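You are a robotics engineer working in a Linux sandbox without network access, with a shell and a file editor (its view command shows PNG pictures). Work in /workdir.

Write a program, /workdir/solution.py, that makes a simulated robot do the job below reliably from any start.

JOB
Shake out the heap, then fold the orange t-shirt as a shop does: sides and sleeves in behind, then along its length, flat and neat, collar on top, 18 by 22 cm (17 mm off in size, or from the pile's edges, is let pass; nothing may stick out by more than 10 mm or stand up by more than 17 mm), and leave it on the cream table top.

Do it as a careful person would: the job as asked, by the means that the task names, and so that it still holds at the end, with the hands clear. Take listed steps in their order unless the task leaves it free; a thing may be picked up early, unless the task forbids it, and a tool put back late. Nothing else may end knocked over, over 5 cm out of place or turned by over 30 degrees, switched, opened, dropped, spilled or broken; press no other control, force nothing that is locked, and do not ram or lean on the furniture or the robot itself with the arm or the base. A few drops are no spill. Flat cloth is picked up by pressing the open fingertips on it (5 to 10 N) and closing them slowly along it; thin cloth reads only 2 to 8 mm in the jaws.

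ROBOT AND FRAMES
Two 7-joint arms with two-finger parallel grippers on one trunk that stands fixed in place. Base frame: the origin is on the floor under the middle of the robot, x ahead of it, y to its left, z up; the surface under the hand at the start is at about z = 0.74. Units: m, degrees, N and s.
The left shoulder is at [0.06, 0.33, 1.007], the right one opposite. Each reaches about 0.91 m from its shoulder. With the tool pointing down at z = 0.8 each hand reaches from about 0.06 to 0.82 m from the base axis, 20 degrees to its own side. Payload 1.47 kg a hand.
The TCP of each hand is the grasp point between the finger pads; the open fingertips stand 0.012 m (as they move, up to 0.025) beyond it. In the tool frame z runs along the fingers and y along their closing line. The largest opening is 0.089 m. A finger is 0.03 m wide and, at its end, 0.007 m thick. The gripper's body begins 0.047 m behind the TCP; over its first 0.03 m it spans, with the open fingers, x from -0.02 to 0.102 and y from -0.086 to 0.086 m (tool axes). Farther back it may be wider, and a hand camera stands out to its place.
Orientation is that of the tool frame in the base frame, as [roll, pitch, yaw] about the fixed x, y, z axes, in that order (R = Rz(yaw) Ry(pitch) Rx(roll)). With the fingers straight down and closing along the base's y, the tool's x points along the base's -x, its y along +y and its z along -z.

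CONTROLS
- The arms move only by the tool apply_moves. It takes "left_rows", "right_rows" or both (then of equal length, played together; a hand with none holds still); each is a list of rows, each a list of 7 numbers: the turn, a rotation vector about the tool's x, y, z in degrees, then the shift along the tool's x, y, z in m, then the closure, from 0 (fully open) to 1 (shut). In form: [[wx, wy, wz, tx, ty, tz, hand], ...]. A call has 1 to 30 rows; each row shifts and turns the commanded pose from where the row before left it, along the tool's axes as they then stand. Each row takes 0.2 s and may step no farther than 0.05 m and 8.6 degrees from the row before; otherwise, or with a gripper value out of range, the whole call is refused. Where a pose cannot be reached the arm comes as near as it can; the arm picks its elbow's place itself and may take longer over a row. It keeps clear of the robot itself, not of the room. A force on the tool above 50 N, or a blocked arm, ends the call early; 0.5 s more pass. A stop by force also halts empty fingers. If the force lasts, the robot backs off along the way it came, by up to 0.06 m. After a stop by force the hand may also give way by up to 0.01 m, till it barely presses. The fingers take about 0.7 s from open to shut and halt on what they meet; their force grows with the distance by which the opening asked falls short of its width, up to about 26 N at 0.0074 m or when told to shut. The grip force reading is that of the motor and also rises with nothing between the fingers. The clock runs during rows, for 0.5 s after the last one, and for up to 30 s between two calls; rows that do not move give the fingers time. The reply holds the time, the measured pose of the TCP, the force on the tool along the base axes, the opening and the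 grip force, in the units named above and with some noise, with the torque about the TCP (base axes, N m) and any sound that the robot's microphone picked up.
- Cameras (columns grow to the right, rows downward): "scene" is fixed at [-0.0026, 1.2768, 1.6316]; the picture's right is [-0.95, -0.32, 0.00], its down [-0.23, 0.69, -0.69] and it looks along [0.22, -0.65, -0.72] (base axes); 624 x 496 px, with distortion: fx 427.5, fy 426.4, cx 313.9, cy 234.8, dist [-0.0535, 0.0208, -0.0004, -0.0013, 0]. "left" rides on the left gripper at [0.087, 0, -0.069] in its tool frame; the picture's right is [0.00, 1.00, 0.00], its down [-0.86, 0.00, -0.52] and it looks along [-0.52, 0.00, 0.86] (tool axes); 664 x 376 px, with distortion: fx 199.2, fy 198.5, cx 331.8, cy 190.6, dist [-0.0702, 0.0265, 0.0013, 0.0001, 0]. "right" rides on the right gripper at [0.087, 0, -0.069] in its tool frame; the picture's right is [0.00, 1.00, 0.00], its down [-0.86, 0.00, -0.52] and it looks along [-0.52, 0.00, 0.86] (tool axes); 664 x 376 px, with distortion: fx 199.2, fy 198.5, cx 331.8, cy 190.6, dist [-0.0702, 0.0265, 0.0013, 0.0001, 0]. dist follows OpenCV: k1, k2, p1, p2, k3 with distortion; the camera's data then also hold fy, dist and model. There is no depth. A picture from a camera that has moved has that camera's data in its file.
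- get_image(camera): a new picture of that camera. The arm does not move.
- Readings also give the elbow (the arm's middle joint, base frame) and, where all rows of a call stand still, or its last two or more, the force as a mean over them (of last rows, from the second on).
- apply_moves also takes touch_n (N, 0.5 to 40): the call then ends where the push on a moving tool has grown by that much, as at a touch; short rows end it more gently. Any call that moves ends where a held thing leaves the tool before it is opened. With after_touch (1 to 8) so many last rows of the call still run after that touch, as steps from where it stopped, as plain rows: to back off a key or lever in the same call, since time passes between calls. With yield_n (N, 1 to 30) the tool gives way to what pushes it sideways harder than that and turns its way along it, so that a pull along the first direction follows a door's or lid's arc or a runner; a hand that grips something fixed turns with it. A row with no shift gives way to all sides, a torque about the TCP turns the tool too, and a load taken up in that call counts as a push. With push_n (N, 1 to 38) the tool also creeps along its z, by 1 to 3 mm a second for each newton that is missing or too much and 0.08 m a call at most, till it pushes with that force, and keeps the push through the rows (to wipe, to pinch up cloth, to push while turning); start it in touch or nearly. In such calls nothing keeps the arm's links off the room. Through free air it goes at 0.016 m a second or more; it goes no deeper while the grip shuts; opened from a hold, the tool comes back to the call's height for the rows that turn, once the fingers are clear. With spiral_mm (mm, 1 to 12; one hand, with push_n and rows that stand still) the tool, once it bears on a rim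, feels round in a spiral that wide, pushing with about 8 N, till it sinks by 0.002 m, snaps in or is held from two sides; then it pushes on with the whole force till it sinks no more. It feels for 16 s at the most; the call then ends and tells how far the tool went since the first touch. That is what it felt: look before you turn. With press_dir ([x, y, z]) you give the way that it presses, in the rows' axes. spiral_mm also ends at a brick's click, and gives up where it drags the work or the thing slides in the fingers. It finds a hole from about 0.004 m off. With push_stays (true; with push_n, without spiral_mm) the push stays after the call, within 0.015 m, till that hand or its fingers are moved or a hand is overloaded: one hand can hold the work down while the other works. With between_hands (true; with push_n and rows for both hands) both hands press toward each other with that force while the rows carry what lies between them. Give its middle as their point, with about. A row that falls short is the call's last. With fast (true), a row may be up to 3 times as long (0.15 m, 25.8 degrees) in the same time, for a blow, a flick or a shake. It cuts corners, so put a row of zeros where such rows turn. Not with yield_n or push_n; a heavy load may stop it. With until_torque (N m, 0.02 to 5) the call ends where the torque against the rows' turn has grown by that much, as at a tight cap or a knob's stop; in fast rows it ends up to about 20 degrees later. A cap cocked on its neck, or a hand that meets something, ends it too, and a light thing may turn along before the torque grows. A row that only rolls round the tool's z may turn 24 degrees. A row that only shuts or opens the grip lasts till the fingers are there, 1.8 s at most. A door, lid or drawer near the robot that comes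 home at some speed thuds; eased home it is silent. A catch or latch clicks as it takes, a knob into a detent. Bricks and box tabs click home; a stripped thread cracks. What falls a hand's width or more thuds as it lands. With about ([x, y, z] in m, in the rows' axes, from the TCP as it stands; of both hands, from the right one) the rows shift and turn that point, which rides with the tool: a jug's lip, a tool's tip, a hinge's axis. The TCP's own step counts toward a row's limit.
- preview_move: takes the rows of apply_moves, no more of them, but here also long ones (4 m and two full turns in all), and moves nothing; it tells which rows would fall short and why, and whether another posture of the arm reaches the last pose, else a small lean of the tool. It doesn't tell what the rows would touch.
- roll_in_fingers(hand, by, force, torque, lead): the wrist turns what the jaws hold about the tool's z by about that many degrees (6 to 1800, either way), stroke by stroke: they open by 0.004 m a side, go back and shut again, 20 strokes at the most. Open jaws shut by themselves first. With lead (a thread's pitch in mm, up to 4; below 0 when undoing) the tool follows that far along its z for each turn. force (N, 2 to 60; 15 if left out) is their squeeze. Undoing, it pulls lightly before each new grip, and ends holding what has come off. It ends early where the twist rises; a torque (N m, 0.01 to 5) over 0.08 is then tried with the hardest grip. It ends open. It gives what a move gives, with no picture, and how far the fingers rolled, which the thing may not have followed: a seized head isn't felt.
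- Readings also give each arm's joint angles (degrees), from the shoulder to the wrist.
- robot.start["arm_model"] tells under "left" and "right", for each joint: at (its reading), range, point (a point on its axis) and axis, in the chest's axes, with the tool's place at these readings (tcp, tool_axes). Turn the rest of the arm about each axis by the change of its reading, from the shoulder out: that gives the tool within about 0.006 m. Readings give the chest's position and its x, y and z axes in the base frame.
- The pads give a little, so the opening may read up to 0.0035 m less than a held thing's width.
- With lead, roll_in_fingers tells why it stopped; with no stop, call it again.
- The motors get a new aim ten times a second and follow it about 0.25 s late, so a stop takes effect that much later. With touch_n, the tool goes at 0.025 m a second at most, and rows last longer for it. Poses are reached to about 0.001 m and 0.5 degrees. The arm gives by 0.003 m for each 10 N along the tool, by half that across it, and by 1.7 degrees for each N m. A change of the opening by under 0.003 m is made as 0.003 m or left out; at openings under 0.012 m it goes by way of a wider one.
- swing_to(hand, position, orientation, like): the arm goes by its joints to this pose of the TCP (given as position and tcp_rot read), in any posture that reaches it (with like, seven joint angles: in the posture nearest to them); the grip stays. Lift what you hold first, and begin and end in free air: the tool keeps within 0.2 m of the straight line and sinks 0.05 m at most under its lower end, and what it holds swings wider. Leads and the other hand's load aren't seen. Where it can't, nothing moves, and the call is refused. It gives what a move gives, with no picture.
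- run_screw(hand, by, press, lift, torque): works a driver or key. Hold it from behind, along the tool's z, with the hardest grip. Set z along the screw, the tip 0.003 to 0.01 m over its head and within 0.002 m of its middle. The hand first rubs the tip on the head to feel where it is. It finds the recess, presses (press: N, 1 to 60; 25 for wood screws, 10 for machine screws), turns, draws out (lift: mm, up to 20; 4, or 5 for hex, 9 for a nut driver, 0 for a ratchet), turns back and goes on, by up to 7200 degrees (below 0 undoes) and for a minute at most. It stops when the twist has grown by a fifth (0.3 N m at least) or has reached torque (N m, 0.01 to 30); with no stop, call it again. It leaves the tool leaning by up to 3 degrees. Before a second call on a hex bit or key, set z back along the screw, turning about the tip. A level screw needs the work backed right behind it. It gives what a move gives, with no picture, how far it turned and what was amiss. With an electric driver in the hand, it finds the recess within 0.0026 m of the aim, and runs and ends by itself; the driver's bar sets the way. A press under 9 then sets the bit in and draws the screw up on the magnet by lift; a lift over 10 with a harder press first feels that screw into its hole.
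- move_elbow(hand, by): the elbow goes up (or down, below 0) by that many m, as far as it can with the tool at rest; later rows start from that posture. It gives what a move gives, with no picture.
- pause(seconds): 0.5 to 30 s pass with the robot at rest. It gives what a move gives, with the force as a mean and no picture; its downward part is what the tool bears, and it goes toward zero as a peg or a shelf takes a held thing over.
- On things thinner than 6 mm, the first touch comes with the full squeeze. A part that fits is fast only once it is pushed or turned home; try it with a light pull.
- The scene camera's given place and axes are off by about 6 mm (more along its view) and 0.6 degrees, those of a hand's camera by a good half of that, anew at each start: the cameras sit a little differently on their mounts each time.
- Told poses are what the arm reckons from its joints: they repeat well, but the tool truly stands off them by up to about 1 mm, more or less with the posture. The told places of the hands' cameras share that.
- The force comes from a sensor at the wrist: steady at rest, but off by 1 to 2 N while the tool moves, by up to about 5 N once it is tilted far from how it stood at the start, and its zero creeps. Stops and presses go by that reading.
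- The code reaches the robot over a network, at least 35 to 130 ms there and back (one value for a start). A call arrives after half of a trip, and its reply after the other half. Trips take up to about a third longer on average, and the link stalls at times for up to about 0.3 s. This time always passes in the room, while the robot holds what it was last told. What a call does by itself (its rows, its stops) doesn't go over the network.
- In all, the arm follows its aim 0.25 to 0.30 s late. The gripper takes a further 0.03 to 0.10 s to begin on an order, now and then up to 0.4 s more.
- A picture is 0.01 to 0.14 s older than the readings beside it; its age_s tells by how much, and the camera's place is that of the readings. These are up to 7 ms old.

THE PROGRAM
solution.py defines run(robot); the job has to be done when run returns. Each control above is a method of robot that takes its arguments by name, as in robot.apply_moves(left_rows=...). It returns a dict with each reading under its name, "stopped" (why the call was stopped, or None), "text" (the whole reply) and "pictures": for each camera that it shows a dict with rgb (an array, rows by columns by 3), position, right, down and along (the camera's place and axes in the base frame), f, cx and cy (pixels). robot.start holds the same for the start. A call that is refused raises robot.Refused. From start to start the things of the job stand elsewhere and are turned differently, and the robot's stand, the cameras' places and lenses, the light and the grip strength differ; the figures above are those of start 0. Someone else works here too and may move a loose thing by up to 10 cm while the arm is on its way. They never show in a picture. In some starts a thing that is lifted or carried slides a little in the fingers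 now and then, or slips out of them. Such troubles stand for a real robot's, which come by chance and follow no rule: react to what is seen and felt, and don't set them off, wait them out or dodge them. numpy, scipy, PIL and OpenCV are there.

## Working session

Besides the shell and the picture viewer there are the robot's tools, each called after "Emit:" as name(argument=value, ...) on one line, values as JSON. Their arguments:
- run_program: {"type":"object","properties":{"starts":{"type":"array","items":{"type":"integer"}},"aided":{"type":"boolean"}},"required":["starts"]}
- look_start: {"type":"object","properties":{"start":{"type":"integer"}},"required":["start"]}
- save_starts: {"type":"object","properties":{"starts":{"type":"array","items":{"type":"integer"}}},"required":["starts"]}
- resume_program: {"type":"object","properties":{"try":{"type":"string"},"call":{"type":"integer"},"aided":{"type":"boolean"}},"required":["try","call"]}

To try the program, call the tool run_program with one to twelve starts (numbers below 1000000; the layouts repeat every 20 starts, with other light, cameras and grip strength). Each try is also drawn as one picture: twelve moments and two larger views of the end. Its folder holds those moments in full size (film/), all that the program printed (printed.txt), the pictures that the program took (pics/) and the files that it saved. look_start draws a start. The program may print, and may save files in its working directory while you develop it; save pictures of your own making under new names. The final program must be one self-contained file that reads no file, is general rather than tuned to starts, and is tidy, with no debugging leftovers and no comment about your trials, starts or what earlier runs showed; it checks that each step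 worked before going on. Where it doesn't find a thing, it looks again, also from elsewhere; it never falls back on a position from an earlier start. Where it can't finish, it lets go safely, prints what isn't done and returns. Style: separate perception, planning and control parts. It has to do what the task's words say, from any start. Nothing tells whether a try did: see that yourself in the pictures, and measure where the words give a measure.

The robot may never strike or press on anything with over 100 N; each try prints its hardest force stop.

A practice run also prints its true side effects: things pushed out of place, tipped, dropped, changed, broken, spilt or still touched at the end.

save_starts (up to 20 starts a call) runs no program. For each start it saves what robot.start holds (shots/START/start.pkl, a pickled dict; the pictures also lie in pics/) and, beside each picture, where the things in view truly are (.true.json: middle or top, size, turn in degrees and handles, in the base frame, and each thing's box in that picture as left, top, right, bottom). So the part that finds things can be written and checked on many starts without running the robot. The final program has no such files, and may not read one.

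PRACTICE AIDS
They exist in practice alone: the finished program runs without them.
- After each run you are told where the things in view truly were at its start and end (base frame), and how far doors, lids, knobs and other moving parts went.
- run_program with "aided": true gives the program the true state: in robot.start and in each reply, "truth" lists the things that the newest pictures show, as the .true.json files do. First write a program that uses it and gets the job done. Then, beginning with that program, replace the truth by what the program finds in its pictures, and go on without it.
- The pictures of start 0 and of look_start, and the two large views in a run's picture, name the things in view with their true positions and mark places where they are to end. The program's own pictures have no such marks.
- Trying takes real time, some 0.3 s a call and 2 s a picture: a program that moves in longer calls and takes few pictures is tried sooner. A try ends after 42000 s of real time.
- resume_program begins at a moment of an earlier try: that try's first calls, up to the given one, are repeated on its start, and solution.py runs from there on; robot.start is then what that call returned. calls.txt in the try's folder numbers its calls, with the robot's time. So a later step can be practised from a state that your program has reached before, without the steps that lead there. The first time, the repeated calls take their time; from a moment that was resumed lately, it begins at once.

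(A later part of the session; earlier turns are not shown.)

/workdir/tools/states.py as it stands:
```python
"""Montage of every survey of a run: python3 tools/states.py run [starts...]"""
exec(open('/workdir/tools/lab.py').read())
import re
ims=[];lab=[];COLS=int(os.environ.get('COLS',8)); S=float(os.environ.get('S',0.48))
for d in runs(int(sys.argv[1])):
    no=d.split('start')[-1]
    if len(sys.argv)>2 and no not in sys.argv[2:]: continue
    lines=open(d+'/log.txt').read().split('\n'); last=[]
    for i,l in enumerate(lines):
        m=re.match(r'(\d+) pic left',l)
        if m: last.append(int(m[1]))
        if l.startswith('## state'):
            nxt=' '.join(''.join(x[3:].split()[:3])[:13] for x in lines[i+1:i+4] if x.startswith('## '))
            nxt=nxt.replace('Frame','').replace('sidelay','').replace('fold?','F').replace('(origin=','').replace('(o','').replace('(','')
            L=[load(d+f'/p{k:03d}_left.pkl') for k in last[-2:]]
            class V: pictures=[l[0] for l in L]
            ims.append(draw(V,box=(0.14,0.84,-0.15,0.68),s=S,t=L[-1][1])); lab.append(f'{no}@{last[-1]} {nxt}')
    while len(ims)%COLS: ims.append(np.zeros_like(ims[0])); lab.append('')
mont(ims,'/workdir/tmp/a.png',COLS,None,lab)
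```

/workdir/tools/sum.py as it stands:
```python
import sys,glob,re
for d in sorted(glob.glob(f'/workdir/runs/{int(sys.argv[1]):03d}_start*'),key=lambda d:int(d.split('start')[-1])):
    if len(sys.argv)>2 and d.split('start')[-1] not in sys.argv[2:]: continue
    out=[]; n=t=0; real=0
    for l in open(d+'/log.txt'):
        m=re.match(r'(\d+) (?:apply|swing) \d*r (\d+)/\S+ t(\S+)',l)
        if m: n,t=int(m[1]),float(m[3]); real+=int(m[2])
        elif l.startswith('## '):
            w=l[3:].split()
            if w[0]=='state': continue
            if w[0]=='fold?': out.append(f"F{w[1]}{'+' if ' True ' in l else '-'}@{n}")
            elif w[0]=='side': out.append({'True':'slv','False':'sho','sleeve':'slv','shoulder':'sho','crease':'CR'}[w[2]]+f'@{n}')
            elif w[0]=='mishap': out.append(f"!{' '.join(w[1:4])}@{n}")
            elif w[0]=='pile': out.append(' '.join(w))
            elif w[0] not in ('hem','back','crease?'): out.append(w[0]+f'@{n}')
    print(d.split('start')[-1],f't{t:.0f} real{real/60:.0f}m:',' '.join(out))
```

Emit:
run_program(starts=[22,25,29,30,32,37,24,27,28,34,36,33], aided=true)

```text
start 22: the program ran to its end; ended at 196 s after 114 calls; force stops 0; side effects: none; picture: runs/034_start22/film.png
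truly, at the start (base frame, m): cream table top top [0.597, 0.378, 0.74], turned 90.0 degrees; orange t-shirt middle [0.584, 0.379, 0.772], its own corners (two of the hem, then the upper outer ends) [[0.663, 0.384, 0.741], [0.591, 0.375, 0.741], [0.534, 0.477, 0.741], [0.639, 0.302, 0.741]], the middle of its top edge [0.5, 0.401, 0.745], 20% lying open; laundry tub middle [0.77, 0.052, 0.775], turned -69.0 degrees; shallow tiffin tin middle [0.487, -0.322, 0.763], turned 90.0 degrees; shallow tiffin tin middle [0.632, -0.322, 0.763], turned 90.0 degrees
truly, at the end (base frame, m): cream table top top [0.597, 0.378, 0.74], turned 90.0 degrees; orange t-shirt middle [0.327, -0.003, 0.754], its own corners (two of the hem, then the upper outer ends) [[0.367, -0.118, 0.752], [0.276, -0.096, 0.748], [0.329, -0.057, 0.748], [0.378, 0.026, 0.756]], the middle of its top edge [0.328, -0.106, 0.75], 27% lying open; shallow tiffin tin middle [0.487, -0.322, 0.763], turned 90.0 degrees; shallow tiffin tin middle [0.487, -0.462, 0.763], turned 90.0 degrees
The shirt is folded and lies on the table.

start 25: the program ran to its end; ended at 666 s after 393 calls; force stops 0; side effects: none; picture: runs/034_start25/film.png
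truly, at the start (base frame, m): cream table top top [0.597, 0.528, 0.74], turned 90.0 degrees; orange t-shirt middle [0.584, 0.529, 0.772], its own corners (two of the hem, then the upper outer ends) [[0.663, 0.533, 0.741], [0.591, 0.525, 0.741], [0.535, 0.627, 0.741], [0.639, 0.452, 0.741]], the middle of its top edge [0.5, 0.551, 0.745], 20% lying open; shallow tiffin tin middle [0.487, -0.172, 0.763], turned 90.0 degrees; shallow tiffin tin middle [0.632, -0.172, 0.763], turned 90.0 degrees
truly, at the end (base frame, m): cream table top top [0.597, 0.528, 0.74], turned 90.0 degrees; orange t-shirt middle [0.4, 0.366, 0.745], its own corners (two of the hem, then the upper outer ends) [[0.448, 0.117, 0.742], [0.194, 0.191, 0.751], [0.437, 0.453, 0.75], [0.635, 0.414, 0.746]], the middle of its top edge [0.442, 0.559, 0.742], 77% lying open; shallow tiffin tin middle [0.487, -0.172, 0.763], turned 90.0 degrees

start 29: the program ran to its end; ended at 223 s after 126 calls; force stops 0; side effects: none; picture: runs/034_start29/film.png
truly, at the start (base frame, m): cream table top top [0.597, 0.428, 0.74], turned 90.0 degrees; orange t-shirt middle [0.584, 0.429, 0.772], its own corners (two of the hem, then the upper outer ends) [[0.663, 0.434, 0.741], [0.591, 0.425, 0.741], [0.534, 0.527, 0.741], [0.639, 0.352, 0.741]], the middle of its top edge [0.5, 0.451, 0.745], 20% lying open; shallow tiffin tin middle [0.487, -0.272, 0.763], turned 90.0 degrees; shallow tiffin tin middle [0.632, -0.272, 0.763], turned 90.0 degrees; laundry tub middle [0.777, 0.083, 0.775], turned -72.0 degrees
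truly, at the end (base frame, m): cream table top top [0.597, 0.428, 0.74], turned 90.0 degrees; orange t-shirt middle [0.322, -0.004, 0.753], its own corners (two of the hem, then the upper outer ends) [[0.346, -0.115, 0.754], [0.274, -0.1, 0.751], [0.282, 0.024, 0.761], [0.316, -0.019, 0.759]], the middle of its top edge [0.306, -0.104, 0.747], 27% lying open; shallow tiffin tin middle [0.487, -0.272, 0.763], turned 90.0 degrees; shallow tiffin tin middle [0.487, -0.412, 0.763], turned 90.0 degrees
The shirt is folded and lies on the table.

start 30: the program ran to its end; ended at 239 s after 137 calls; force stops 0; side effects: none; picture: runs/034_start30/film.png
truly, at the start (base frame, m): cream table top top [0.597, 0.428, 0.74], turned 90.0 degrees; orange t-shirt middle [0.584, 0.429, 0.772], its own corners (two of the hem, then the upper outer ends) [[0.663, 0.434, 0.741], [0.591, 0.425, 0.741], [0.534, 0.527, 0.741], [0.639, 0.352, 0.741]], the middle of its top edge [0.5, 0.451, 0.745], 20% lying open; shallow tiffin tin middle [0.487, -0.272, 0.763], turned 90.0 degrees; shallow tiffin tin middle [0.632, -0.272, 0.763], turned 90.0 degrees; laundry tub middle [0.817, 0.124, 0.775], turned -118.0 degrees; shallow tiffin tin middle [0.487, -0.412, 0.763], turned 90.0 degrees; deep tiffin tin middle [0.632, -0.412, 0.773], turned 90.0 degrees
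truly, at the end (base frame, m): cream table top top [0.597, 0.428, 0.74], turned 90.0 degrees; orange t-shirt middle [0.328, -0.011, 0.753], its own corners (two of the hem, then the upper outer ends) [[0.381, -0.122, 0.749], [0.266, -0.096, 0.753], [0.355, -0.023, 0.755], [0.328, -0.068, 0.745]], the middle of its top edge [0.309, -0.095, 0.757], 27% lying open; shallow tiffin tin middle [0.487, -0.272, 0.763], turned 90.0 degrees; shallow tiffin tin middle [0.487, -0.412, 0.763], turned 90.0 degrees
The shirt is folded and lies on the table.

start 32: the program ran to its end; ended at 238 s after 136 calls; force stops 0; side effects: none; picture: runs/034_start32/film.png
truly, at the start (base frame, m): cream table top top [0.597, 0.428, 0.74], turned 90.0 degrees; orange t-shirt middle [0.584, 0.429, 0.772], its own corners (two of the hem, then the upper outer ends) [[0.663, 0.433, 0.741], [0.591, 0.425, 0.741], [0.535, 0.527, 0.741], [0.639, 0.352, 0.741]], the middle of its top edge [0.5, 0.451, 0.745], 20% lying open; shallow tiffin tin middle [0.487, -0.272, 0.763], turned 90.0 degrees; laundry tub middle [0.777, 0.066, 0.775], turned -84.0 degrees
truly, at the end (base frame, m): cream table top top [0.597, 0.428, 0.74], turned 90.0 degrees; orange t-shirt middle [0.328, 0.0, 0.754], its own corners (two of the hem, then the upper outer ends) [[0.341, -0.108, 0.75], [0.274, -0.101, 0.748], [0.371, -0.025, 0.763], [0.348, -0.007, 0.757]], the middle of its top edge [0.329, -0.075, 0.757], 27% lying open; shallow tiffin tin middle [0.487, -0.272, 0.763], turned 90.0 degrees; shallow tiffin tin middle [0.487, -0.412, 0.763], turned 90.0 degrees
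The shirt is folded and lies on the table.

start 37: the program ran to its end; ended at 211 s after 118 calls; force stops 0; side effects: none; picture: runs/034_start37/film.png
truly, at the start (base frame, m): cream table top top [0.597, 0.478, 0.74], turned 90.0 degrees; orange t-shirt middle [0.584, 0.479, 0.772], its own corners (two of the hem, then the upper outer ends) [[0.663, 0.484, 0.741], [0.591, 0.475, 0.741], [0.534, 0.577, 0.741], [0.639, 0.402, 0.741]], the middle of its top edge [0.5, 0.501, 0.745], 20% lying open; shallow tiffin tin middle [0.487, -0.222, 0.763], turned 90.0 degrees
truly, at the end (base frame, m): cream table top top [0.597, 0.478, 0.74], turned 90.0 degrees; orange t-shirt middle [0.318, 0.039, 0.754], its own corners (two of the hem, then the upper outer ends) [[0.354, -0.081, 0.755], [0.281, -0.058, 0.746], [0.328, 0.056, 0.757], [0.341, 0.02, 0.747]], the middle of its top edge [0.306, -0.067, 0.747], 28% lying open; shallow tiffin tin middle [0.487, -0.222, 0.763], turned 90.0 degrees; shallow tiffin tin middle [0.487, -0.362, 0.763], turned 90.0 degrees; tiffin lid middle [0.477, -0.502, 0.757], turned 90.0 degrees
The shirt is folded and lies on the table.

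start 24: the program ran to its end; ended at 247 s after 138 calls; force stops 0; side effects: none; picture: runs/034_start24/film.png
truly, at the start (base frame, m): cream table top top [0.597, 0.478, 0.74], turned 90.0 degrees; orange t-shirt middle [0.59, 0.497, 0.772], its own corners (two of the hem, then the upper outer ends) [[0.511, 0.493, 0.741], [0.583, 0.501, 0.741], [0.639, 0.399, 0.741], [0.535, 0.574, 0.741]], the middle of its top edge [0.674, 0.475, 0.745], 20% lying open; shallow tiffin tin middle [0.487, -0.222, 0.763], turned 90.0 degrees; shallow tiffin tin middle [0.632, -0.222, 0.763], turned 90.0 degrees; laundry tub middle [0.758, 0.093, 0.775], turned -62.0 degrees; shallow tiffin tin middle [0.487, -0.362, 0.763], turned 90.0 degrees
truly, at the end (base frame, m): cream table top top [0.597, 0.478, 0.74], turned 90.0 degrees; orange t-shirt middle [0.326, 0.009, 0.753], its own corners (two of the hem, then the upper outer ends) [[0.354, -0.094, 0.754], [0.287, -0.08, 0.748], [0.357, -0.041, 0.761], [0.367, 0.008, 0.754]], the middle of its top edge [0.335, -0.103, 0.749], 27% lying open; shallow tiffin tin middle [0.487, -0.222, 0.763], turned 90.0 degrees; shallow tiffin tin middle [0.487, -0.362, 0.763], turned 90.0 degrees; tiffin lid middle [0.477, -0.502, 0.757], turned 90.0 degrees
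The shirt is folded and lies on the table.

start 27: the program ran to its end; ended at 670 s after 404 calls; force stops 1, the hardest at 74 N; side effects: child tee is still touched; picture: runs/034_start27/film.png
truly, at the start (base frame, m): cream table top top [0.597, 0.528, 0.74], turned 90.0 degrees; orange t-shirt middle [0.59, 0.547, 0.772], its own corners (two of the hem, then the upper outer ends) [[0.511, 0.543, 0.741], [0.583, 0.551, 0.741], [0.639, 0.449, 0.741], [0.535, 0.624, 0.741]], the middle of its top edge [0.674, 0.525, 0.745], 20% lying open; shallow tiffin tin middle [0.487, -0.172, 0.763], turned 90.0 degrees; shallow tiffin tin middle [0.632, -0.172, 0.763], turned 90.0 degrees; laundry tub middle [0.806, 0.137, 0.775], turned -83.0 degrees
truly, at the end (base frame, m): cream table top top [0.597, 0.528, 0.74], turned 90.0 degrees; orange t-shirt middle [0.326, 0.105, 0.746], its own corners (two of the hem, then the upper outer ends) [[0.339, -0.115, 0.725], [0.229, -0.106, 0.725], [0.379, 0.195, 0.748], [0.301, 0.215, 0.753]], the middle of its top edge [0.346, 0.301, 0.742], 49% lying open; shallow tiffin tin middle [0.487, -0.172, 0.763], turned 90.0 degrees; shallow tiffin tin middle [0.487, -0.312, 0.763], turned 90.0 degrees; shallow tiffin tin middle [0.632, -0.172, 0.763], turned 90.0 degrees
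Trying again: stopped in row 6 (left hand): the force on the tool passed its limit at 74 N (the readings are from after the stop); the commanded pose is now the measured one.

start 28: the program ran to its end; ended at 204 s after 120 calls; force stops 0; side effects: none; picture: runs/034_start28/film.png
truly, at the start (base frame, m): cream table top top [0.597, 0.428, 0.74], turned 90.0 degrees; orange t-shirt middle [0.584, 0.429, 0.772], its own corners (two of the hem, then the upper outer ends) [[0.663, 0.433, 0.741], [0.591, 0.425, 0.741], [0.535, 0.527, 0.741], [0.639, 0.352, 0.741]], the middle of its top edge [0.5, 0.451, 0.745], 20% lying open; shallow tiffin tin middle [0.487, -0.272, 0.763], turned 90.0 degrees
truly, at the end (base frame, m): cream table top top [0.597, 0.428, 0.74], turned 90.0 degrees; orange t-shirt middle [0.322, -0.023, 0.752], its own corners (two of the hem, then the upper outer ends) [[0.412, -0.116, 0.751], [0.302, -0.119, 0.749], [0.316, -0.024, 0.75], [0.364, -0.066, 0.745]], the middle of its top edge [0.334, -0.124, 0.756], 29% lying open; shallow tiffin tin middle [0.487, -0.272, 0.763], turned 90.0 degrees; shallow tiffin tin middle [0.487, -0.412, 0.763], turned 90.0 degrees; shallow tiffin tin middle [0.632, -0.272, 0.763], turned 90.0 degrees

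start 34: the program ran to its end; ended at 207 s after 121 calls; force stops 0; side effects: none; picture: runs/034_start34/film.png
truly, at the start (base frame, m): cream table top top [0.597, 0.428, 0.74], turned 90.0 degrees; orange t-shirt middle [0.584, 0.429, 0.772], its own corners (two of the hem, then the upper outer ends) [[0.663, 0.433, 0.741], [0.591, 0.425, 0.741], [0.535, 0.527, 0.741], [0.639, 0.352, 0.741]], the middle of its top edge [0.5, 0.451, 0.745], 20% lying open; shallow tiffin tin middle [0.487, -0.272, 0.763], turned 90.0 degrees
truly, at the end (base frame, m): orange t-shirt middle [0.328, -0.006, 0.754], its own corners (two of the hem, then the upper outer ends) [[0.345, -0.11, 0.753], [0.297, -0.101, 0.748], [0.36, -0.05, 0.765], [0.364, -0.022, 0.756]], the middle of its top edge [0.325, -0.115, 0.75], 26% lying open; shallow tiffin tin middle [0.487, -0.272, 0.763], turned 90.0 degrees; shallow tiffin tin middle [0.487, -0.412, 0.763], turned 90.0 degrees
The shirt is folded and lies on the table.

start 36: the program ran to its end; ended at 246 s after 142 calls; force stops 0; side effects: none; picture: runs/034_start36/film.png
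truly, at the start (base frame, m): cream table top top [0.597, 0.428, 0.74], turned 90.0 degrees; orange t-shirt middle [0.584, 0.429, 0.772], its own corners (two of the hem, then the upper outer ends) [[0.663, 0.433, 0.741], [0.591, 0.425, 0.741], [0.535, 0.527, 0.741], [0.639, 0.352, 0.741]], the middle of its top edge [0.5, 0.451, 0.745], 20% lying open; shallow tiffin tin middle [0.487, -0.272, 0.763], turned 90.0 degrees; laundry tub middle [0.783, 0.017, 0.775], turned -81.0 degrees; shallow tiffin tin middle [0.632, -0.272, 0.763], turned 90.0 degrees
truly, at the end (base frame, m): cream table top top [0.597, 0.428, 0.74], turned 90.0 degrees; orange t-shirt middle [0.328, -0.013, 0.753], its own corners (two of the hem, then the upper outer ends) [[0.35, -0.115, 0.757], [0.274, -0.117, 0.747], [0.374, -0.029, 0.764], [0.355, -0.055, 0.753]], the middle of its top edge [0.329, -0.107, 0.746], 26% lying open; shallow tiffin tin middle [0.487, -0.272, 0.763], turned 90.0 degrees; shallow tiffin tin middle [0.487, -0.412, 0.763], turned 90.0 degrees
The shirt is folded and lies on the table.

start 33: the program ran to its end; ended at 508 s after 259 calls; force stops 0; side effects: none; picture: runs/034_start33/film.png
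truly, at the start (base frame, m): cream table top top [0.597, 0.378, 0.74], turned 90.0 degrees; orange t-shirt middle [0.59, 0.397, 0.772], its own corners (two of the hem, then the upper outer ends) [[0.511, 0.393, 0.741], [0.583, 0.401, 0.741], [0.639, 0.299, 0.741], [0.535, 0.474, 0.741]], the middle of its top edge [0.674, 0.375, 0.745], 20% lying open; shallow tiffin tin middle [0.487, -0.322, 0.763], turned 90.0 degrees
truly, at the end (base frame, m): cream table top top [0.597, 0.378, 0.74], turned 90.0 degrees; orange t-shirt middle [0.338, 0.208, 0.749], its own corners (two of the hem, then the upper outer ends) [[0.263, 0.422, 0.741], [0.435, 0.381, 0.743], [0.526, 0.117, 0.741], [0.306, 0.099, 0.741]], the middle of its top edge [0.284, 0.039, 0.741], 63% lying open; shallow tiffin tin middle [0.487, -0.322, 0.763], turned 90.0 degrees; shallow tiffin tin middle [0.487, -0.462, 0.763], turned 90.0 degrees
```

```bash
cd /workdir; python3 tools/sum.py 34; cat tools/pile.py; for k in 22 24 28 29 30 32 34 36 37; do echo $k; grep -E "pic (left|scene)" runs/034_start$k/log.txt | tail -2; done
```

```text
22 t196 real61m: shake@8 sho@32 CR@49 F1+@67 F2+@81 F2+@90 pile 0.198 0.21 0.002 0.007
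24 t247 real74m: shake@6 diagonal@30 sho@53 CR@75 F1+@89 F2+@105 F2+@116 pile 0.182 0.208 0.003 -0.008
25 t666 real158m: shake@5 sho@35 CR@52 F1+@66 F2+@82 F2-@93 CR@93 F1+@110 F2+@130 F2-@141 CR@141 F1+@155 F2+@173 F2-@184 CR@184 F1+@209 F2+@225 F2-@234 CR@234 F1+@248 F2+@266 F2-@277 CR@277 F1+@297 F2+@313 F2+@322 F2-@333 CR@333 F1-@352 shake@352 sho@380
27 t670 real157m: shake@5 diagonal@31 sho@59 CR@76 F1+@94 F2-@108 F1-@108 CR@108 F1+@122 F2+@138 F2-@149 CR@149 F1+@163 F2+@179 F2-@190 CR@190 F1+@204 F2+@220 F2-@231 CR@231 F1+@245 F2+@261 F2-@272 CR@272 F1+@292 F2+@306 F2-@315 CR@315 F1+@329 F2+@345 F2-@356 CR@356 F1+@370 F2+@386 F2-@397 CR@397 !stopped in row@404
28 t204 real63m: shake@6 sho@36 CR@57 F1+@71 F2+@87 F2+@98 pile 0.208 0.216 0.007 0.001
29 t223 real64m: shake@9 sho@42 CR@63 F1+@79 F2+@93 F2+@102 pile 0.185 0.214 0.008 0.015
30 t239 real70m: shake@7 sho@33 CR@54 F1-@70 CR@70 F1+@88 F2+@102 F2+@111 pile 0.188 0.214 0.009 0.008
32 t238 real67m: shake@6 sho@36 CR@57 F1-@71 CR@71 F1+@85 F2+@101 F2+@112 pile 0.182 0.205 0.005 0.002
33 t507 real138m: shake@7 diagonal@36 sho@57 CR@74 F1-@88 sho@88 CR@105 F1-@119 CR@119 F1-@133 sho@133 CR@150 F1-@166 shake@166 shake@196 shake@233 shake@257
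34 t207 real61m: shake@7 sho@37 CR@58 F1+@74 F2+@88 F2+@97 pile 0.189 0.211 0.003 0.006
36 t245 real71m: shake@7 sho@42 CR@59 F1-@75 CR@75 F1+@93 F2+@107 F2+@118 pile 0.184 0.209 0.008 0.004
37 t211 real60m: shake@6 sho@36 CR@55 F1+@69 F2+@85 F2+@96 pile 0.197 0.214 0.003 0.007
"""Strip and pile views: pile.py run starts"""
exec(open('/workdir/tools/lab.py').read())
import re
ims=[];lab=[]
for d in runs(int(sys.argv[1])):
    no=d.split('start')[-1]
    if len(sys.argv)>2 and no not in sys.argv[2:]: continue
    lines=open(d+'/log.txt').read().split('\n'); last=[]; strip=None
    for i,l in enumerate(lines):
        m=re.match(r'(\d+) pic left',l)
        if m: last.append(int(m[1]))
        if l.startswith('## back'): strip=last[-2:]
        if l.startswith('## pile'):
            L=[load(d+f'/p{k:03d}_left.pkl') for k in strip]
            class V: pictures=[x[0] for x in L]
            a=draw(V,box=(0.2,0.53,-0.13,0.4),s=1.9,t=L[-1][1],height=0.01); ims.append(a); lab.append(f'{no} strip top {L[-1][1] and L[-1][1]["top_z"]}')
            for k in last[-2:]:
                p,t=load(d+f'/p{k:03d}_left.pkl'); im=np.asarray(p['rgb'])[:,:,::-1][:314,80:584]; ims.append(cv2.resize(np.ascontiguousarray(im),a.shape[1::-1])); lab.append(f'{no}@{k} top {t and t["top_z"]} {l[8:]}')
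            p,t=load(d+f'/p{last[-3]:03d}_left.pkl')
            class V: pictures=[p]
            c=np.array(t['centre'][:2]) if t else np.array([0.35,0.02])
            b=draw(V,box=(c[0]-0.13,c[0]+0.13,c[1]-0.2,c[1]+0.2),s=2.4,t=t,height=0.025); ims.append(cv2.resize(b,a.shape[1::-1])); lab.append('')
mont(ims,'/workdir/tmp/a.png',4,None,lab)
22
110 pic left [[0.367, -0.118, 0.752], [0.276, -0.096, 0.748], [0.329, -0.057, 0.748], [0.378, 0.026, 0.756]] [0.328, -0.106, 0.75] 0.788 0.27
114 pic scene [[0.367, -0.118, 0.752], [0.276, -0.096, 0.748], [0.329, -0.057, 0.748], [0.378, 0.026, 0.756]] [0.328, -0.106, 0.75] 0.788 0.27
24
136 pic left [[0.354, -0.094, 0.754], [0.287, -0.08, 0.748], [0.357, -0.041, 0.761], [0.367, 0.008, 0.754]] [0.335, -0.103, 0.749] 0.776 0.27
138 pic scene [[0.354, -0.094, 0.754], [0.287, -0.08, 0.748], [0.357, -0.041, 0.761], [0.367, 0.008, 0.754]] [0.335, -0.103, 0.749] 0.776 0.27
28
118 pic left [[0.412, -0.116, 0.751], [0.302, -0.119, 0.749], [0.316, -0.024, 0.75], [0.364, -0.066, 0.745]] [0.334, -0.124, 0.756] 0.776 0.29
120 pic left [[0.412, -0.116, 0.751], [0.302, -0.119, 0.749], [0.316, -0.024, 0.75], [0.364, -0.066, 0.745]] [0.334, -0.124, 0.756] 0.776 0.29
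29
122 pic left [[0.346, -0.115, 0.754], [0.274, -0.1, 0.751], [0.282, 0.024, 0.761], [0.316, -0.019, 0.759]] [0.306, -0.104, 0.747] 0.778 0.27
126 pic scene [[0.346, -0.115, 0.754], [0.274, -0.1, 0.751], [0.282, 0.024, 0.761], [0.316, -0.019, 0.759]] [0.306, -0.104, 0.747] 0.778 0.27
30
133 pic left [[0.381, -0.122, 0.749], [0.266, -0.096, 0.753], [0.355, -0.023, 0.755], [0.328, -0.068, 0.745]] [0.309, -0.095, 0.757] 0.782 0.27
137 pic scene [[0.381, -0.122, 0.749], [0.266, -0.096, 0.753], [0.355, -0.023, 0.755], [0.328, -0.068, 0.745]] [0.309, -0.095, 0.757] 0.782 0.27
32
132 pic left [[0.341, -0.108, 0.75], [0.274, -0.101, 0.748], [0.371, -0.025, 0.763], [0.348, -0.007, 0.757]] [0.329, -0.075, 0.757] 0.779 0.27
136 pic scene [[0.341, -0.108, 0.75], [0.274, -0.101, 0.748], [0.371, -0.025, 0.763], [0.348, -0.007, 0.757]] [0.329, -0.075, 0.757] 0.779 0.27
34
117 pic left [[0.345, -0.11, 0.753], [0.297, -0.101, 0.748], [0.36, -0.05, 0.765], [0.364, -0.022, 0.756]] [0.325, -0.115, 0.75] 0.785 0.26
121 pic scene [[0.345, -0.11, 0.753], [0.297, -0.101, 0.748], [0.36, -0.05, 0.765], [0.364, -0.022, 0.756]] [0.325, -0.115, 0.75] 0.785 0.26
36
138 pic left [[0.35, -0.115, 0.757], [0.274, -0.117, 0.747], [0.374, -0.029, 0.764], [0.355, -0.055, 0.753]] [0.329, -0.107, 0.746] 0.779 0.26
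142 pic scene [[0.35, -0.115, 0.757], [0.274, -0.117, 0.747], [0.374, -0.029, 0.764], [0.355, -0.055, 0.753]] [0.329, -0.107, 0.746] 0.779 0.26
37
116 pic left [[0.354, -0.081, 0.755], [0.281, -0.058, 0.746], [0.328, 0.056, 0.757], [0.341, 0.02, 0.747]] [0.306, -0.067, 0.747] 0.779 0.28
118 pic scene [[0.354, -0.081, 0.755], [0.281, -0.058, 0.746], [0.328, 0.056, 0.757], [0.341, 0.02, 0.747]] [0.306, -0.067, 0.747] 0.779 0.28
```

```bash
cd /workdir; python3 tools/pile.py 34 22 24 28 29 30; cp tmp/a.png tmp/b.png; python3 tools/pile.py 34 32 34 36 37
```

```text
(no output)
```

View /workdir/tmp/b.png

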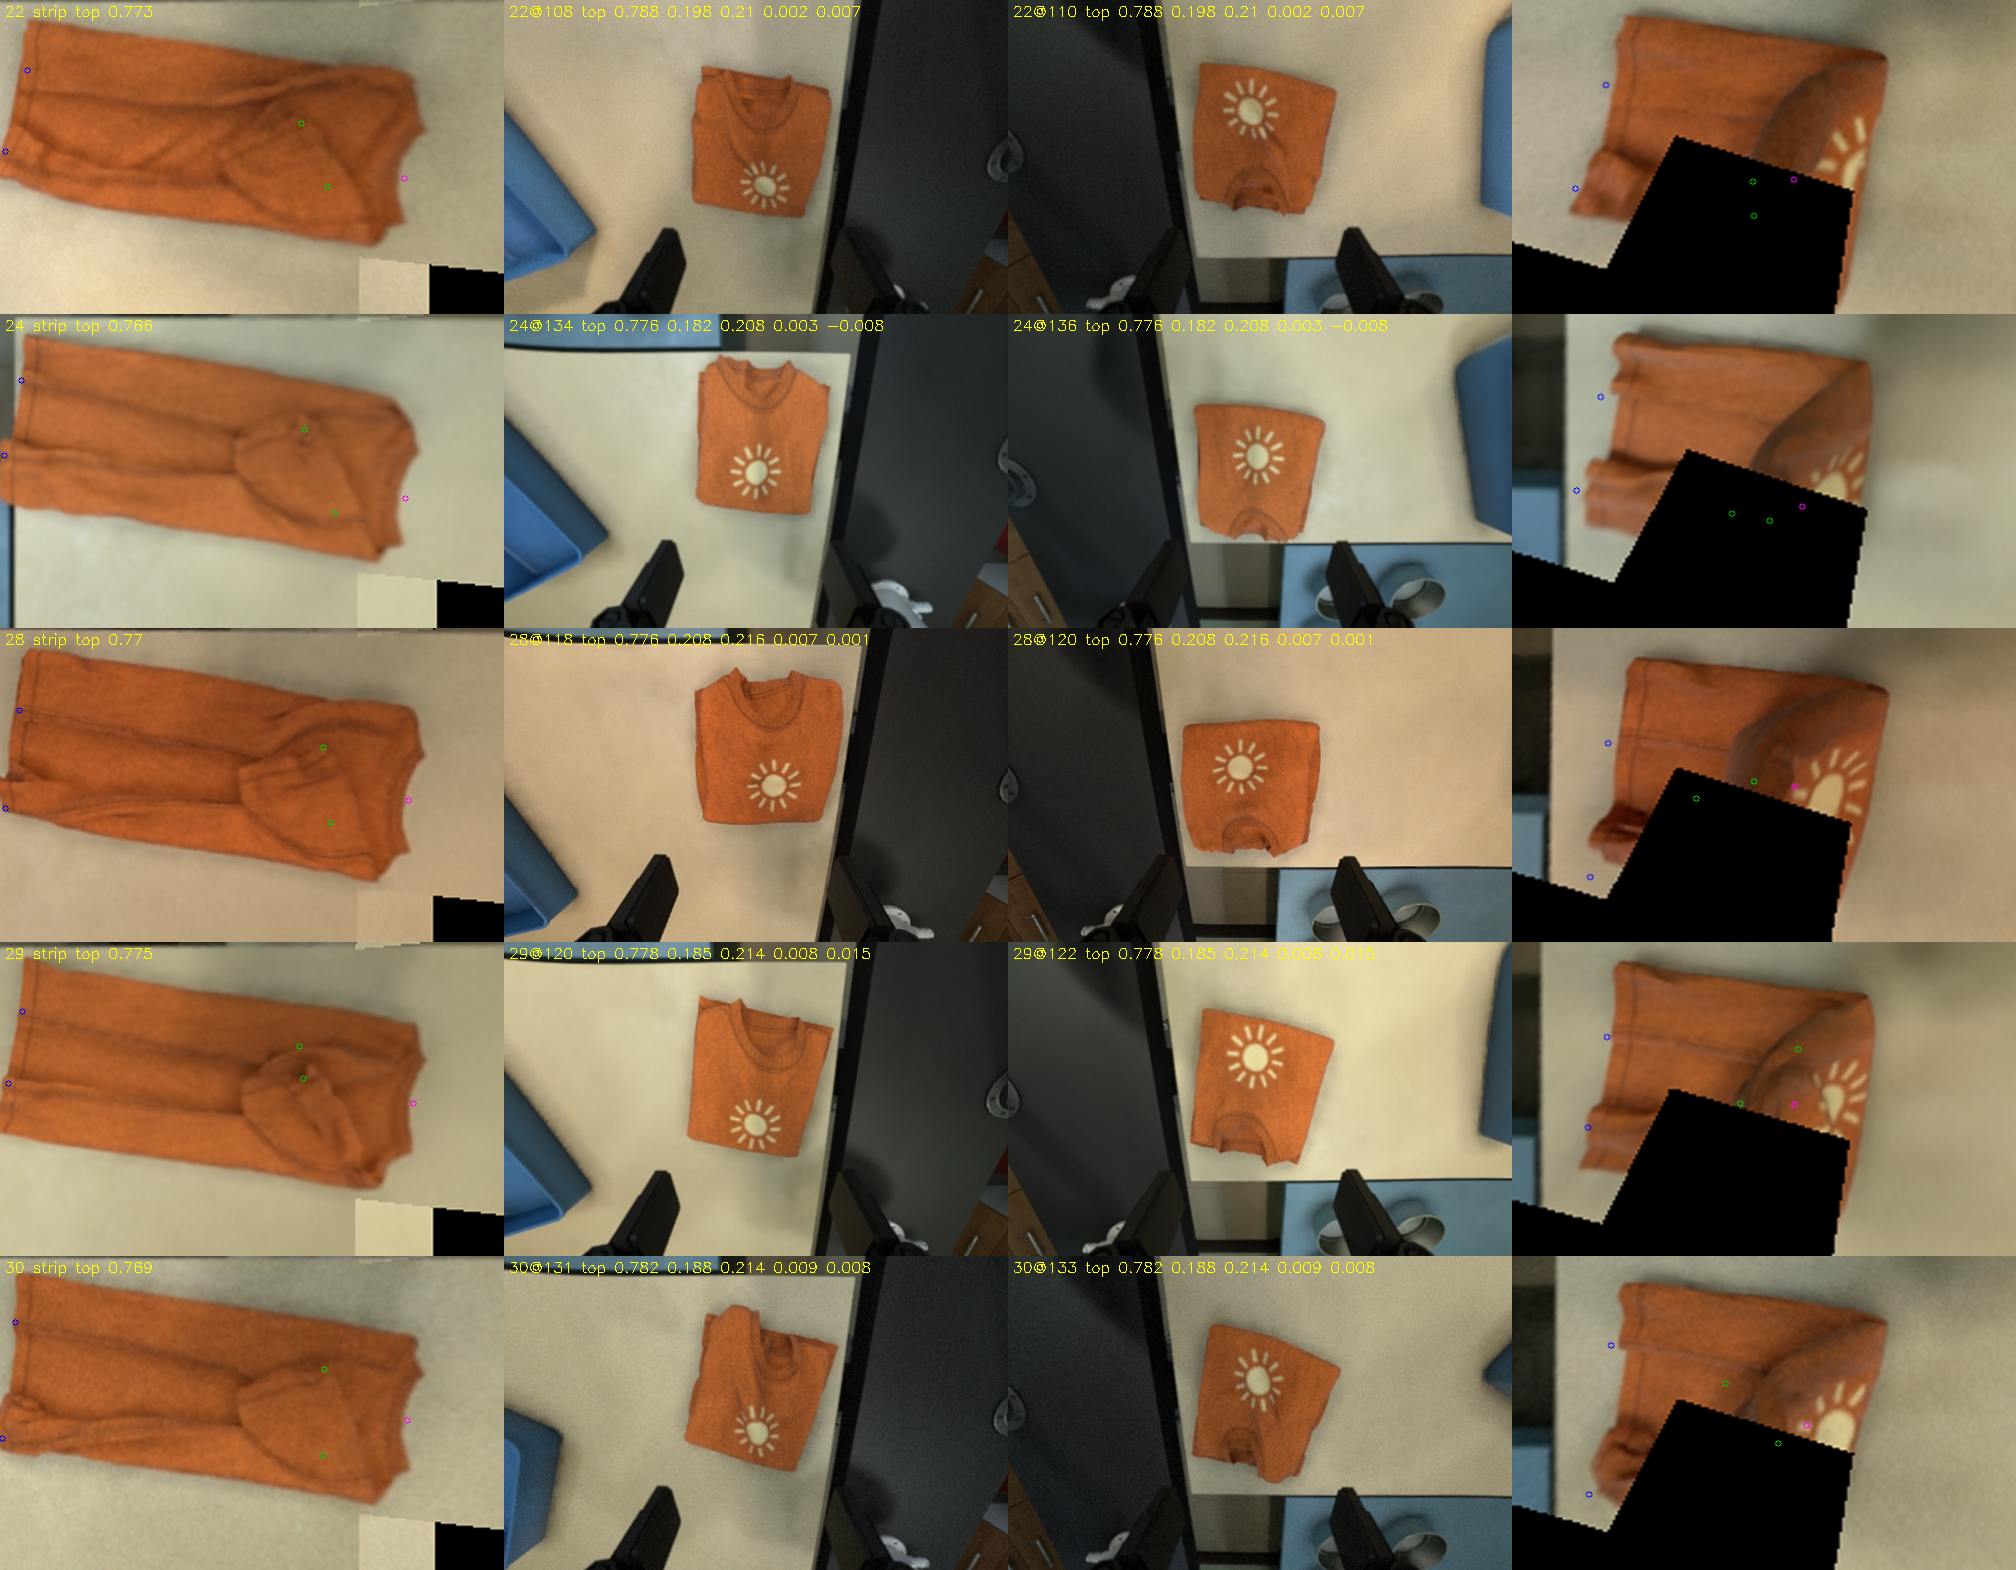

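View /workdir/tmp/a.png

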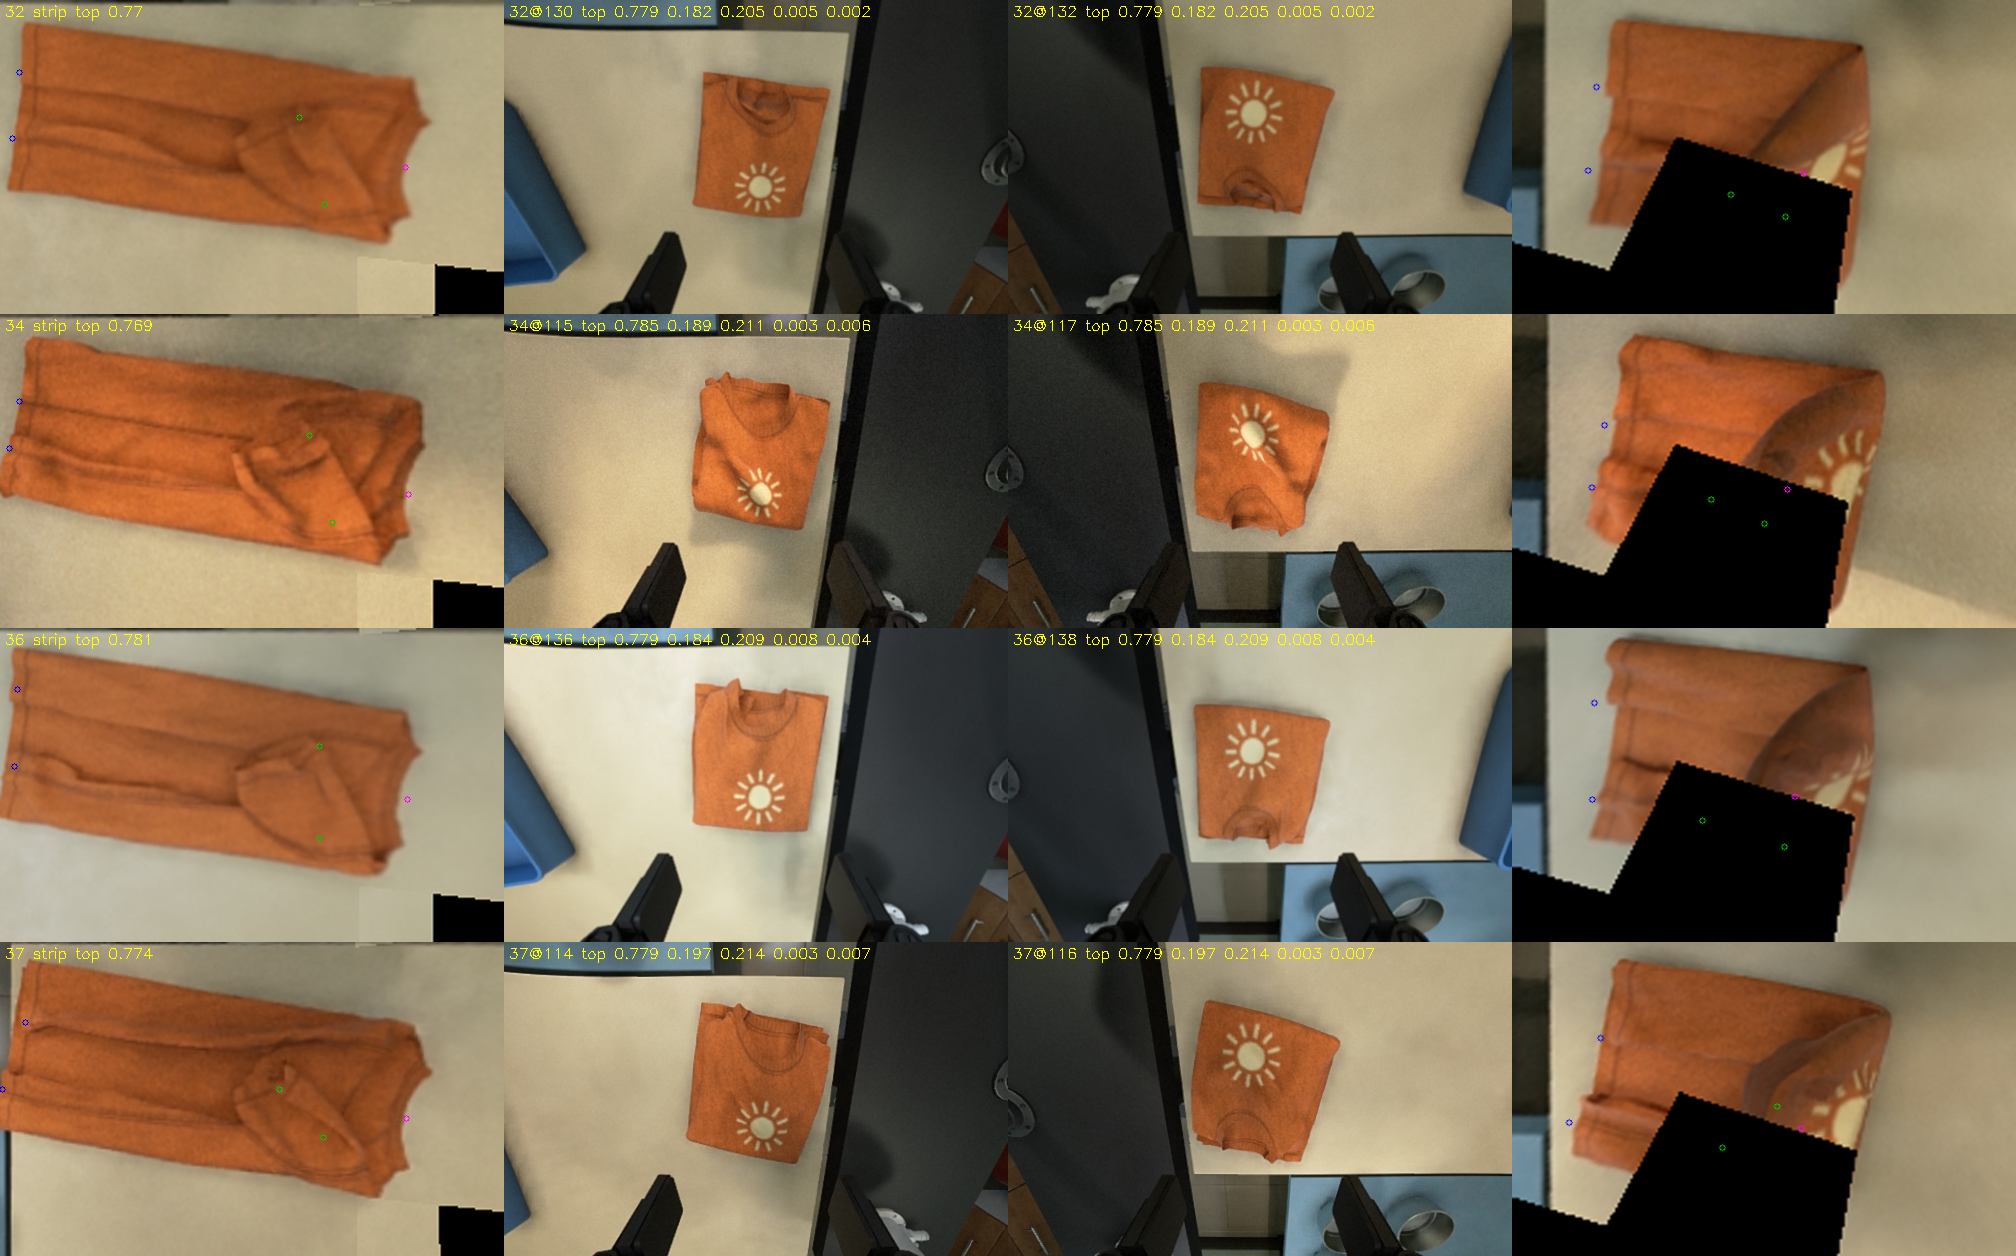

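```bash
cd /workdir; COLS=8 S=0.5 python3 tools/states.py 34 25 27; grep -E "^## (fold|crease)" runs/034_start25/log.txt | cut -c1-220 | head -30;  grep -E "^## (fold|crease)" runs/034_start27/log.txt | cut -c1-220 | head -20; tail -22 runs/034_start27/log.txt | cut -c1-330
```

```text
## crease? left -1 False 0.005
## crease? right -1 False 0.009
## fold? 1 Frame(origin=array([0.32136481, 0.1092096 ]), angle=78.49737105350691) 1.0 True hem3 collar11 fold+5 seam-10 slv-15 sh-5 exc16
## fold? 2 Frame(origin=array([0.32757676, 0.10977004]), angle=79.18949858043051) 1.0 True hem8 collar21 fold+3 fold-6 exc20
## fold? 2 Frame(origin=array([ 0.30818474, -0.11610441]), angle=81.33458213554736) 1.0 False hem21 collar23 fold+3 fold-6 exc24
## crease? left 1 True 0.008
## crease? right 1 True 0.017
## fold? 1 Frame(origin=array([0.33535623, 0.11862546]), angle=77.29099051725943) 1.12 True hem5 collar8 fold+5 seam-3 slv-14 sh-5 exc11
## fold? 2 Frame(origin=array([0.33991016, 0.11855748]), angle=77.22014265405343) 1.12 True hem5 collar15 fold+4 fold-9 exc13
## fold? 2 Frame(origin=array([ 0.30273085, -0.11660037]), angle=80.25908314981062) 1.12 False hem23 collar14 fold+4 fold-8 exc26
## crease? left 1 True 0.006
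## crease? right 1 True 0.017
## fold? 1 Frame(origin=array([0.33848282, 0.10379516]), angle=78.70401236033747) 1.24 True hem6 collar7 fold+4 seam-2 slv-13 sh-6 exc11
## fold? 2 Frame(origin=array([0.32796067, 0.10701047]), angle=75.76465264377904) 1.24 True hem9 collar14 fold+4 fold-4 exc12
## fold? 2 Frame(origin=array([ 0.30151785, -0.11495868]), angle=79.10759516990777) 1.24 False hem33 collar13 fold+3 fold-4 exc36
## crease? left 1 True 0.007
## crease? right 1 True 0.024
## fold? 1 Frame(origin=array([0.33600508, 0.11559669]), angle=78.04178071071154) 1.3599999999999999 True hem8 collar6 fold+5 seam-5 slv-14 sh-5 exc11
## fold? 2 Frame(origin=array([0.34428652, 0.11297758]), angle=78.83161498331346) 1.3599999999999999 True hem9 collar10 fold+4 fold-5 exc11
## fold? 2 Frame(origin=array([ 0.30331153, -0.11764416]), angle=80.74315012271039) 1.3599999999999999 False hem32 collar9 fold+4 fold-5 exc34
## crease? left 1 True 0.006
## crease? right 1 True 0.023
## fold? 1 Frame(origin=array([0.33436522, 0.09917069]), angle=78.49316990512447) 1.48 True hem10 collar8 fold+5 seam-4 slv-12 sh-3 exc12
## fold? 2 Frame(origin=array([0.33667532, 0.09491828]), angle=78.26127896121906) 1.48 True hem16 collar9 fold+2 fold-9 exc16
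## fold? 2 Frame(origin=array([ 0.30421686, -0.1184469 ]), angle=80.05132939784671) 1.48 False hem34 collar8 fold+2 fold-8 exc37
## crease? left 1 True 0.004
## crease? right 1 True 0.021
## fold? 1 Frame(origin=array([0.34499586, 0.09815703]), angle=79.9130087438137) 1.6 True hem19 collar17 fold+5 seam-3 slv-13 sh-5 exc21
## fold? 2 Frame(origin=array([0.34206363, 0.09012742]), angle=78.93700038569266) 1.6 True hem18 collar12 fold+3 fold-5 exc19
## fold? 2 Frame(origin=array([ 0.30616585, -0.10046052]), angle=79.36729852314981) 1.6 True hem15 collar25 fold+2 fold-3 exc24
## crease? left -1 False 0.021
## crease? left -1 False 0.006
## crease? right -1 False 0.007
## fold? 1 Frame(origin=array([0.32335393, 0.11147428]), angle=77.7940439132259) 1.0 True hem4 collar10 fold+9 seam-12 slv-10 sh-4 exc19
## fold? 2 Frame(origin=array([0.33088375, 0.11103528]), angle=78.90618054099025) 1.0 False hem12 collar10 fold+5 fold-19 exc21
## fold? 1 Frame(origin=array([0.33298856, 0.11071545]), angle=78.79420859567098) 1.0 False hem14 collar13 fold+4 seam-88 slv-161 sh-78 exc92
## crease? left 1 True 0.006
## crease? right 1 True 0.013
## fold? 1 Frame(origin=array([0.33497668, 0.11591797]), angle=78.01533284300062) 1.12 True hem10 collar6 fold+5 seam-8 slv-9 sh-4 exc15
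## fold? 2 Frame(origin=array([0.31681679, 0.11458438]), angle=73.7673197196526) 1.12 True hem18 collar7 fold+9 fold-15 exc18
## fold? 2 Frame(origin=array([ 0.30244845, -0.1160719 ]), angle=79.9091389141372) 1.12 False hem24 collar5 fold+8 fold-20 exc30
## crease? left 1 True 0.004
## crease? right 1 True 0.021
## fold? 1 Frame(origin=array([0.33915262, 0.1221396 ]), angle=77.57478466108743) 1.24 True hem13 collar8 fold+4 seam-4 slv-10 sh-4 exc13
## fold? 2 Frame(origin=array([0.32971313, 0.12077876]), angle=75.22185679635017) 1.24 True hem14 collar6 fold+3 fold-15 exc17
## fold? 2 Frame(origin=array([ 0.29810407, -0.11459189]), angle=79.28470038710374) 1.24 False hem31 collar8 fold+4 fold-19 exc37
## crease? left 1 True 0.004
## crease? right 1 True 0.018
## fold? 1 Frame(origin=array([0.33807041, 0.11548607]), angle=78.20430525639907) 1.3599999999999999 True hem12 collar5 fold+6 seam-6 slv-9 sh-4 exc11
## fold? 2 Frame(origin=array([0.34562505, 0.1136177 ]), angle=79.62403759360083) 1.3599999999999999 True hem9 collar5 fold+9 fold-3 exc11
390 apply 15r 88/3.6 t654.0 r[0.318,-0.046,0.757] F4.0 w88.8 q[45,10,3,147,-1,23,-33] e[0.13,-0.26,1.29] 
391 apply 3r 27/1.2 t655.2 r[0.315,-0.05,0.862] F0.2 w88.8 q[44,-8,4,144,1,43,-34] e[0.07,-0.32,1.3] 
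392 apply 3r 15/2.0 t657.2 r[0.302,-0.25,1.064] F0.1 w88.8 q[24,-44,-4,138,-3,87,-9] e[-0.09,-0.4,1.25] 
393 apply 2r 4/1.0 t658.2 l[0.338,0.116,1.084] F0.4 w88.8 q[0,-33,24,126,22,82,-72] e[-0.06,0.31,1.28] 
394 swing 0r 6/1.4 t659.6 l[0.34,0.116,1.084] F0.5 w88.8 q[30,-29,1,127,9,78,-60] e[-0.02,0.38,1.29] 
395 apply 1r 3/0.9 t660.5 l[0.339,0.115,1.084] F0.3 w88.8 q[30,-30,1,127,10,77,-60] e[-0.03,0.38,1.29] 
396 pic left [[0.35, -0.119, 0.729], [0.245, -0.1, 0.703], [0.395, 0.191, 0.748], [0.317, 0.214, 0.752]] [0.366, 0.299, 0.742] 0.765 0.51
397 apply 9r 10/2.4 t662.9 l[0.339,0.068,1.084] F0.2 w88.8 q[-4,-18,44,110,4,90,127] e[0.01,0.29,1.3] 
398 pic left [[0.35, -0.119, 0.729], [0.245, -0.1, 0.703], [0.395, 0.191, 0.748], [0.317, 0.214, 0.752]] [0.366, 0.299, 0.742] 0.765 0.51
## state (2,) 0.0742 False the shirt is not folded
## fold? 2 Frame(origin=array([ 0.31188923, -0.11821223]), angle=82.01790068079582) 1.6 False hem35 collar10 fold+10 fold-8 exc38
## crease? left 1 True 0.008
## crease? right 1 True 0.017
## side lay crease Frame(origin=array([0.33, 0.11]), angle=np.float64(77.0)) 0.07
399 apply 3r 6/1.9 t664.8 l[0.277,0.277,0.88] F0.6 w70.4 q[1,-49,14,170,13,60,86] e[-0.13,0.32,1.24] 
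400 apply 3r 4/1.2 t666.0 r[0.222,-0.047,0.879] F0.1 w70.4 q[48,-21,13,153,6,48,-20] e[0.01,-0.36,1.3] 
401 pic left [[0.35, -0.119, 0.729], [0.245, -0.1, 0.703], [0.395, 0.191, 0.748], [0.317, 0.214, 0.752]] [0.366, 0.299, 0.742] 0.765 0.51
402 pic right [[0.35, -0.119, 0.729], [0.245, -0.1, 0.703], [0.395, 0.191, 0.748], [0.317, 0.214, 0.752]] [0.366, 0.299, 0.742] 0.765 0.51
403 apply 3r 30/2.6 t668.6 l[0.277,0.278,0.764] F0.5 w70.4 q[1,-21,19,178,18,22,86] e[0.0,0.31,1.3] r[0.222,-0.047,0.764] F0.7 w70.4 q[46,0,15,159,1,21,-17] e[0.09,-0.29,1.3] 
404 apply 8r 42/1.6 t670.2 l[0.293,0.275,0.767] F6.9 w10.8 q[-1,-18,20,175,16,23,86] e[0.02,0.31,1.3] r[0.237,-0.048,0.768] F7.6 w9.9 q[44,0,14,158,-2,22,-17] e[0.09,-0.29,1.3] stopped in row 6 (left hand): the force on the tool passed its limit at 74 N (the readings stops so far: 1, the hardest at 74 N
## mishap stopped in row 6 (left hand): the force on the tool passed its limit at 74 N (the readings are from after the stop); the commanded pose is now the measured one
timeout
```

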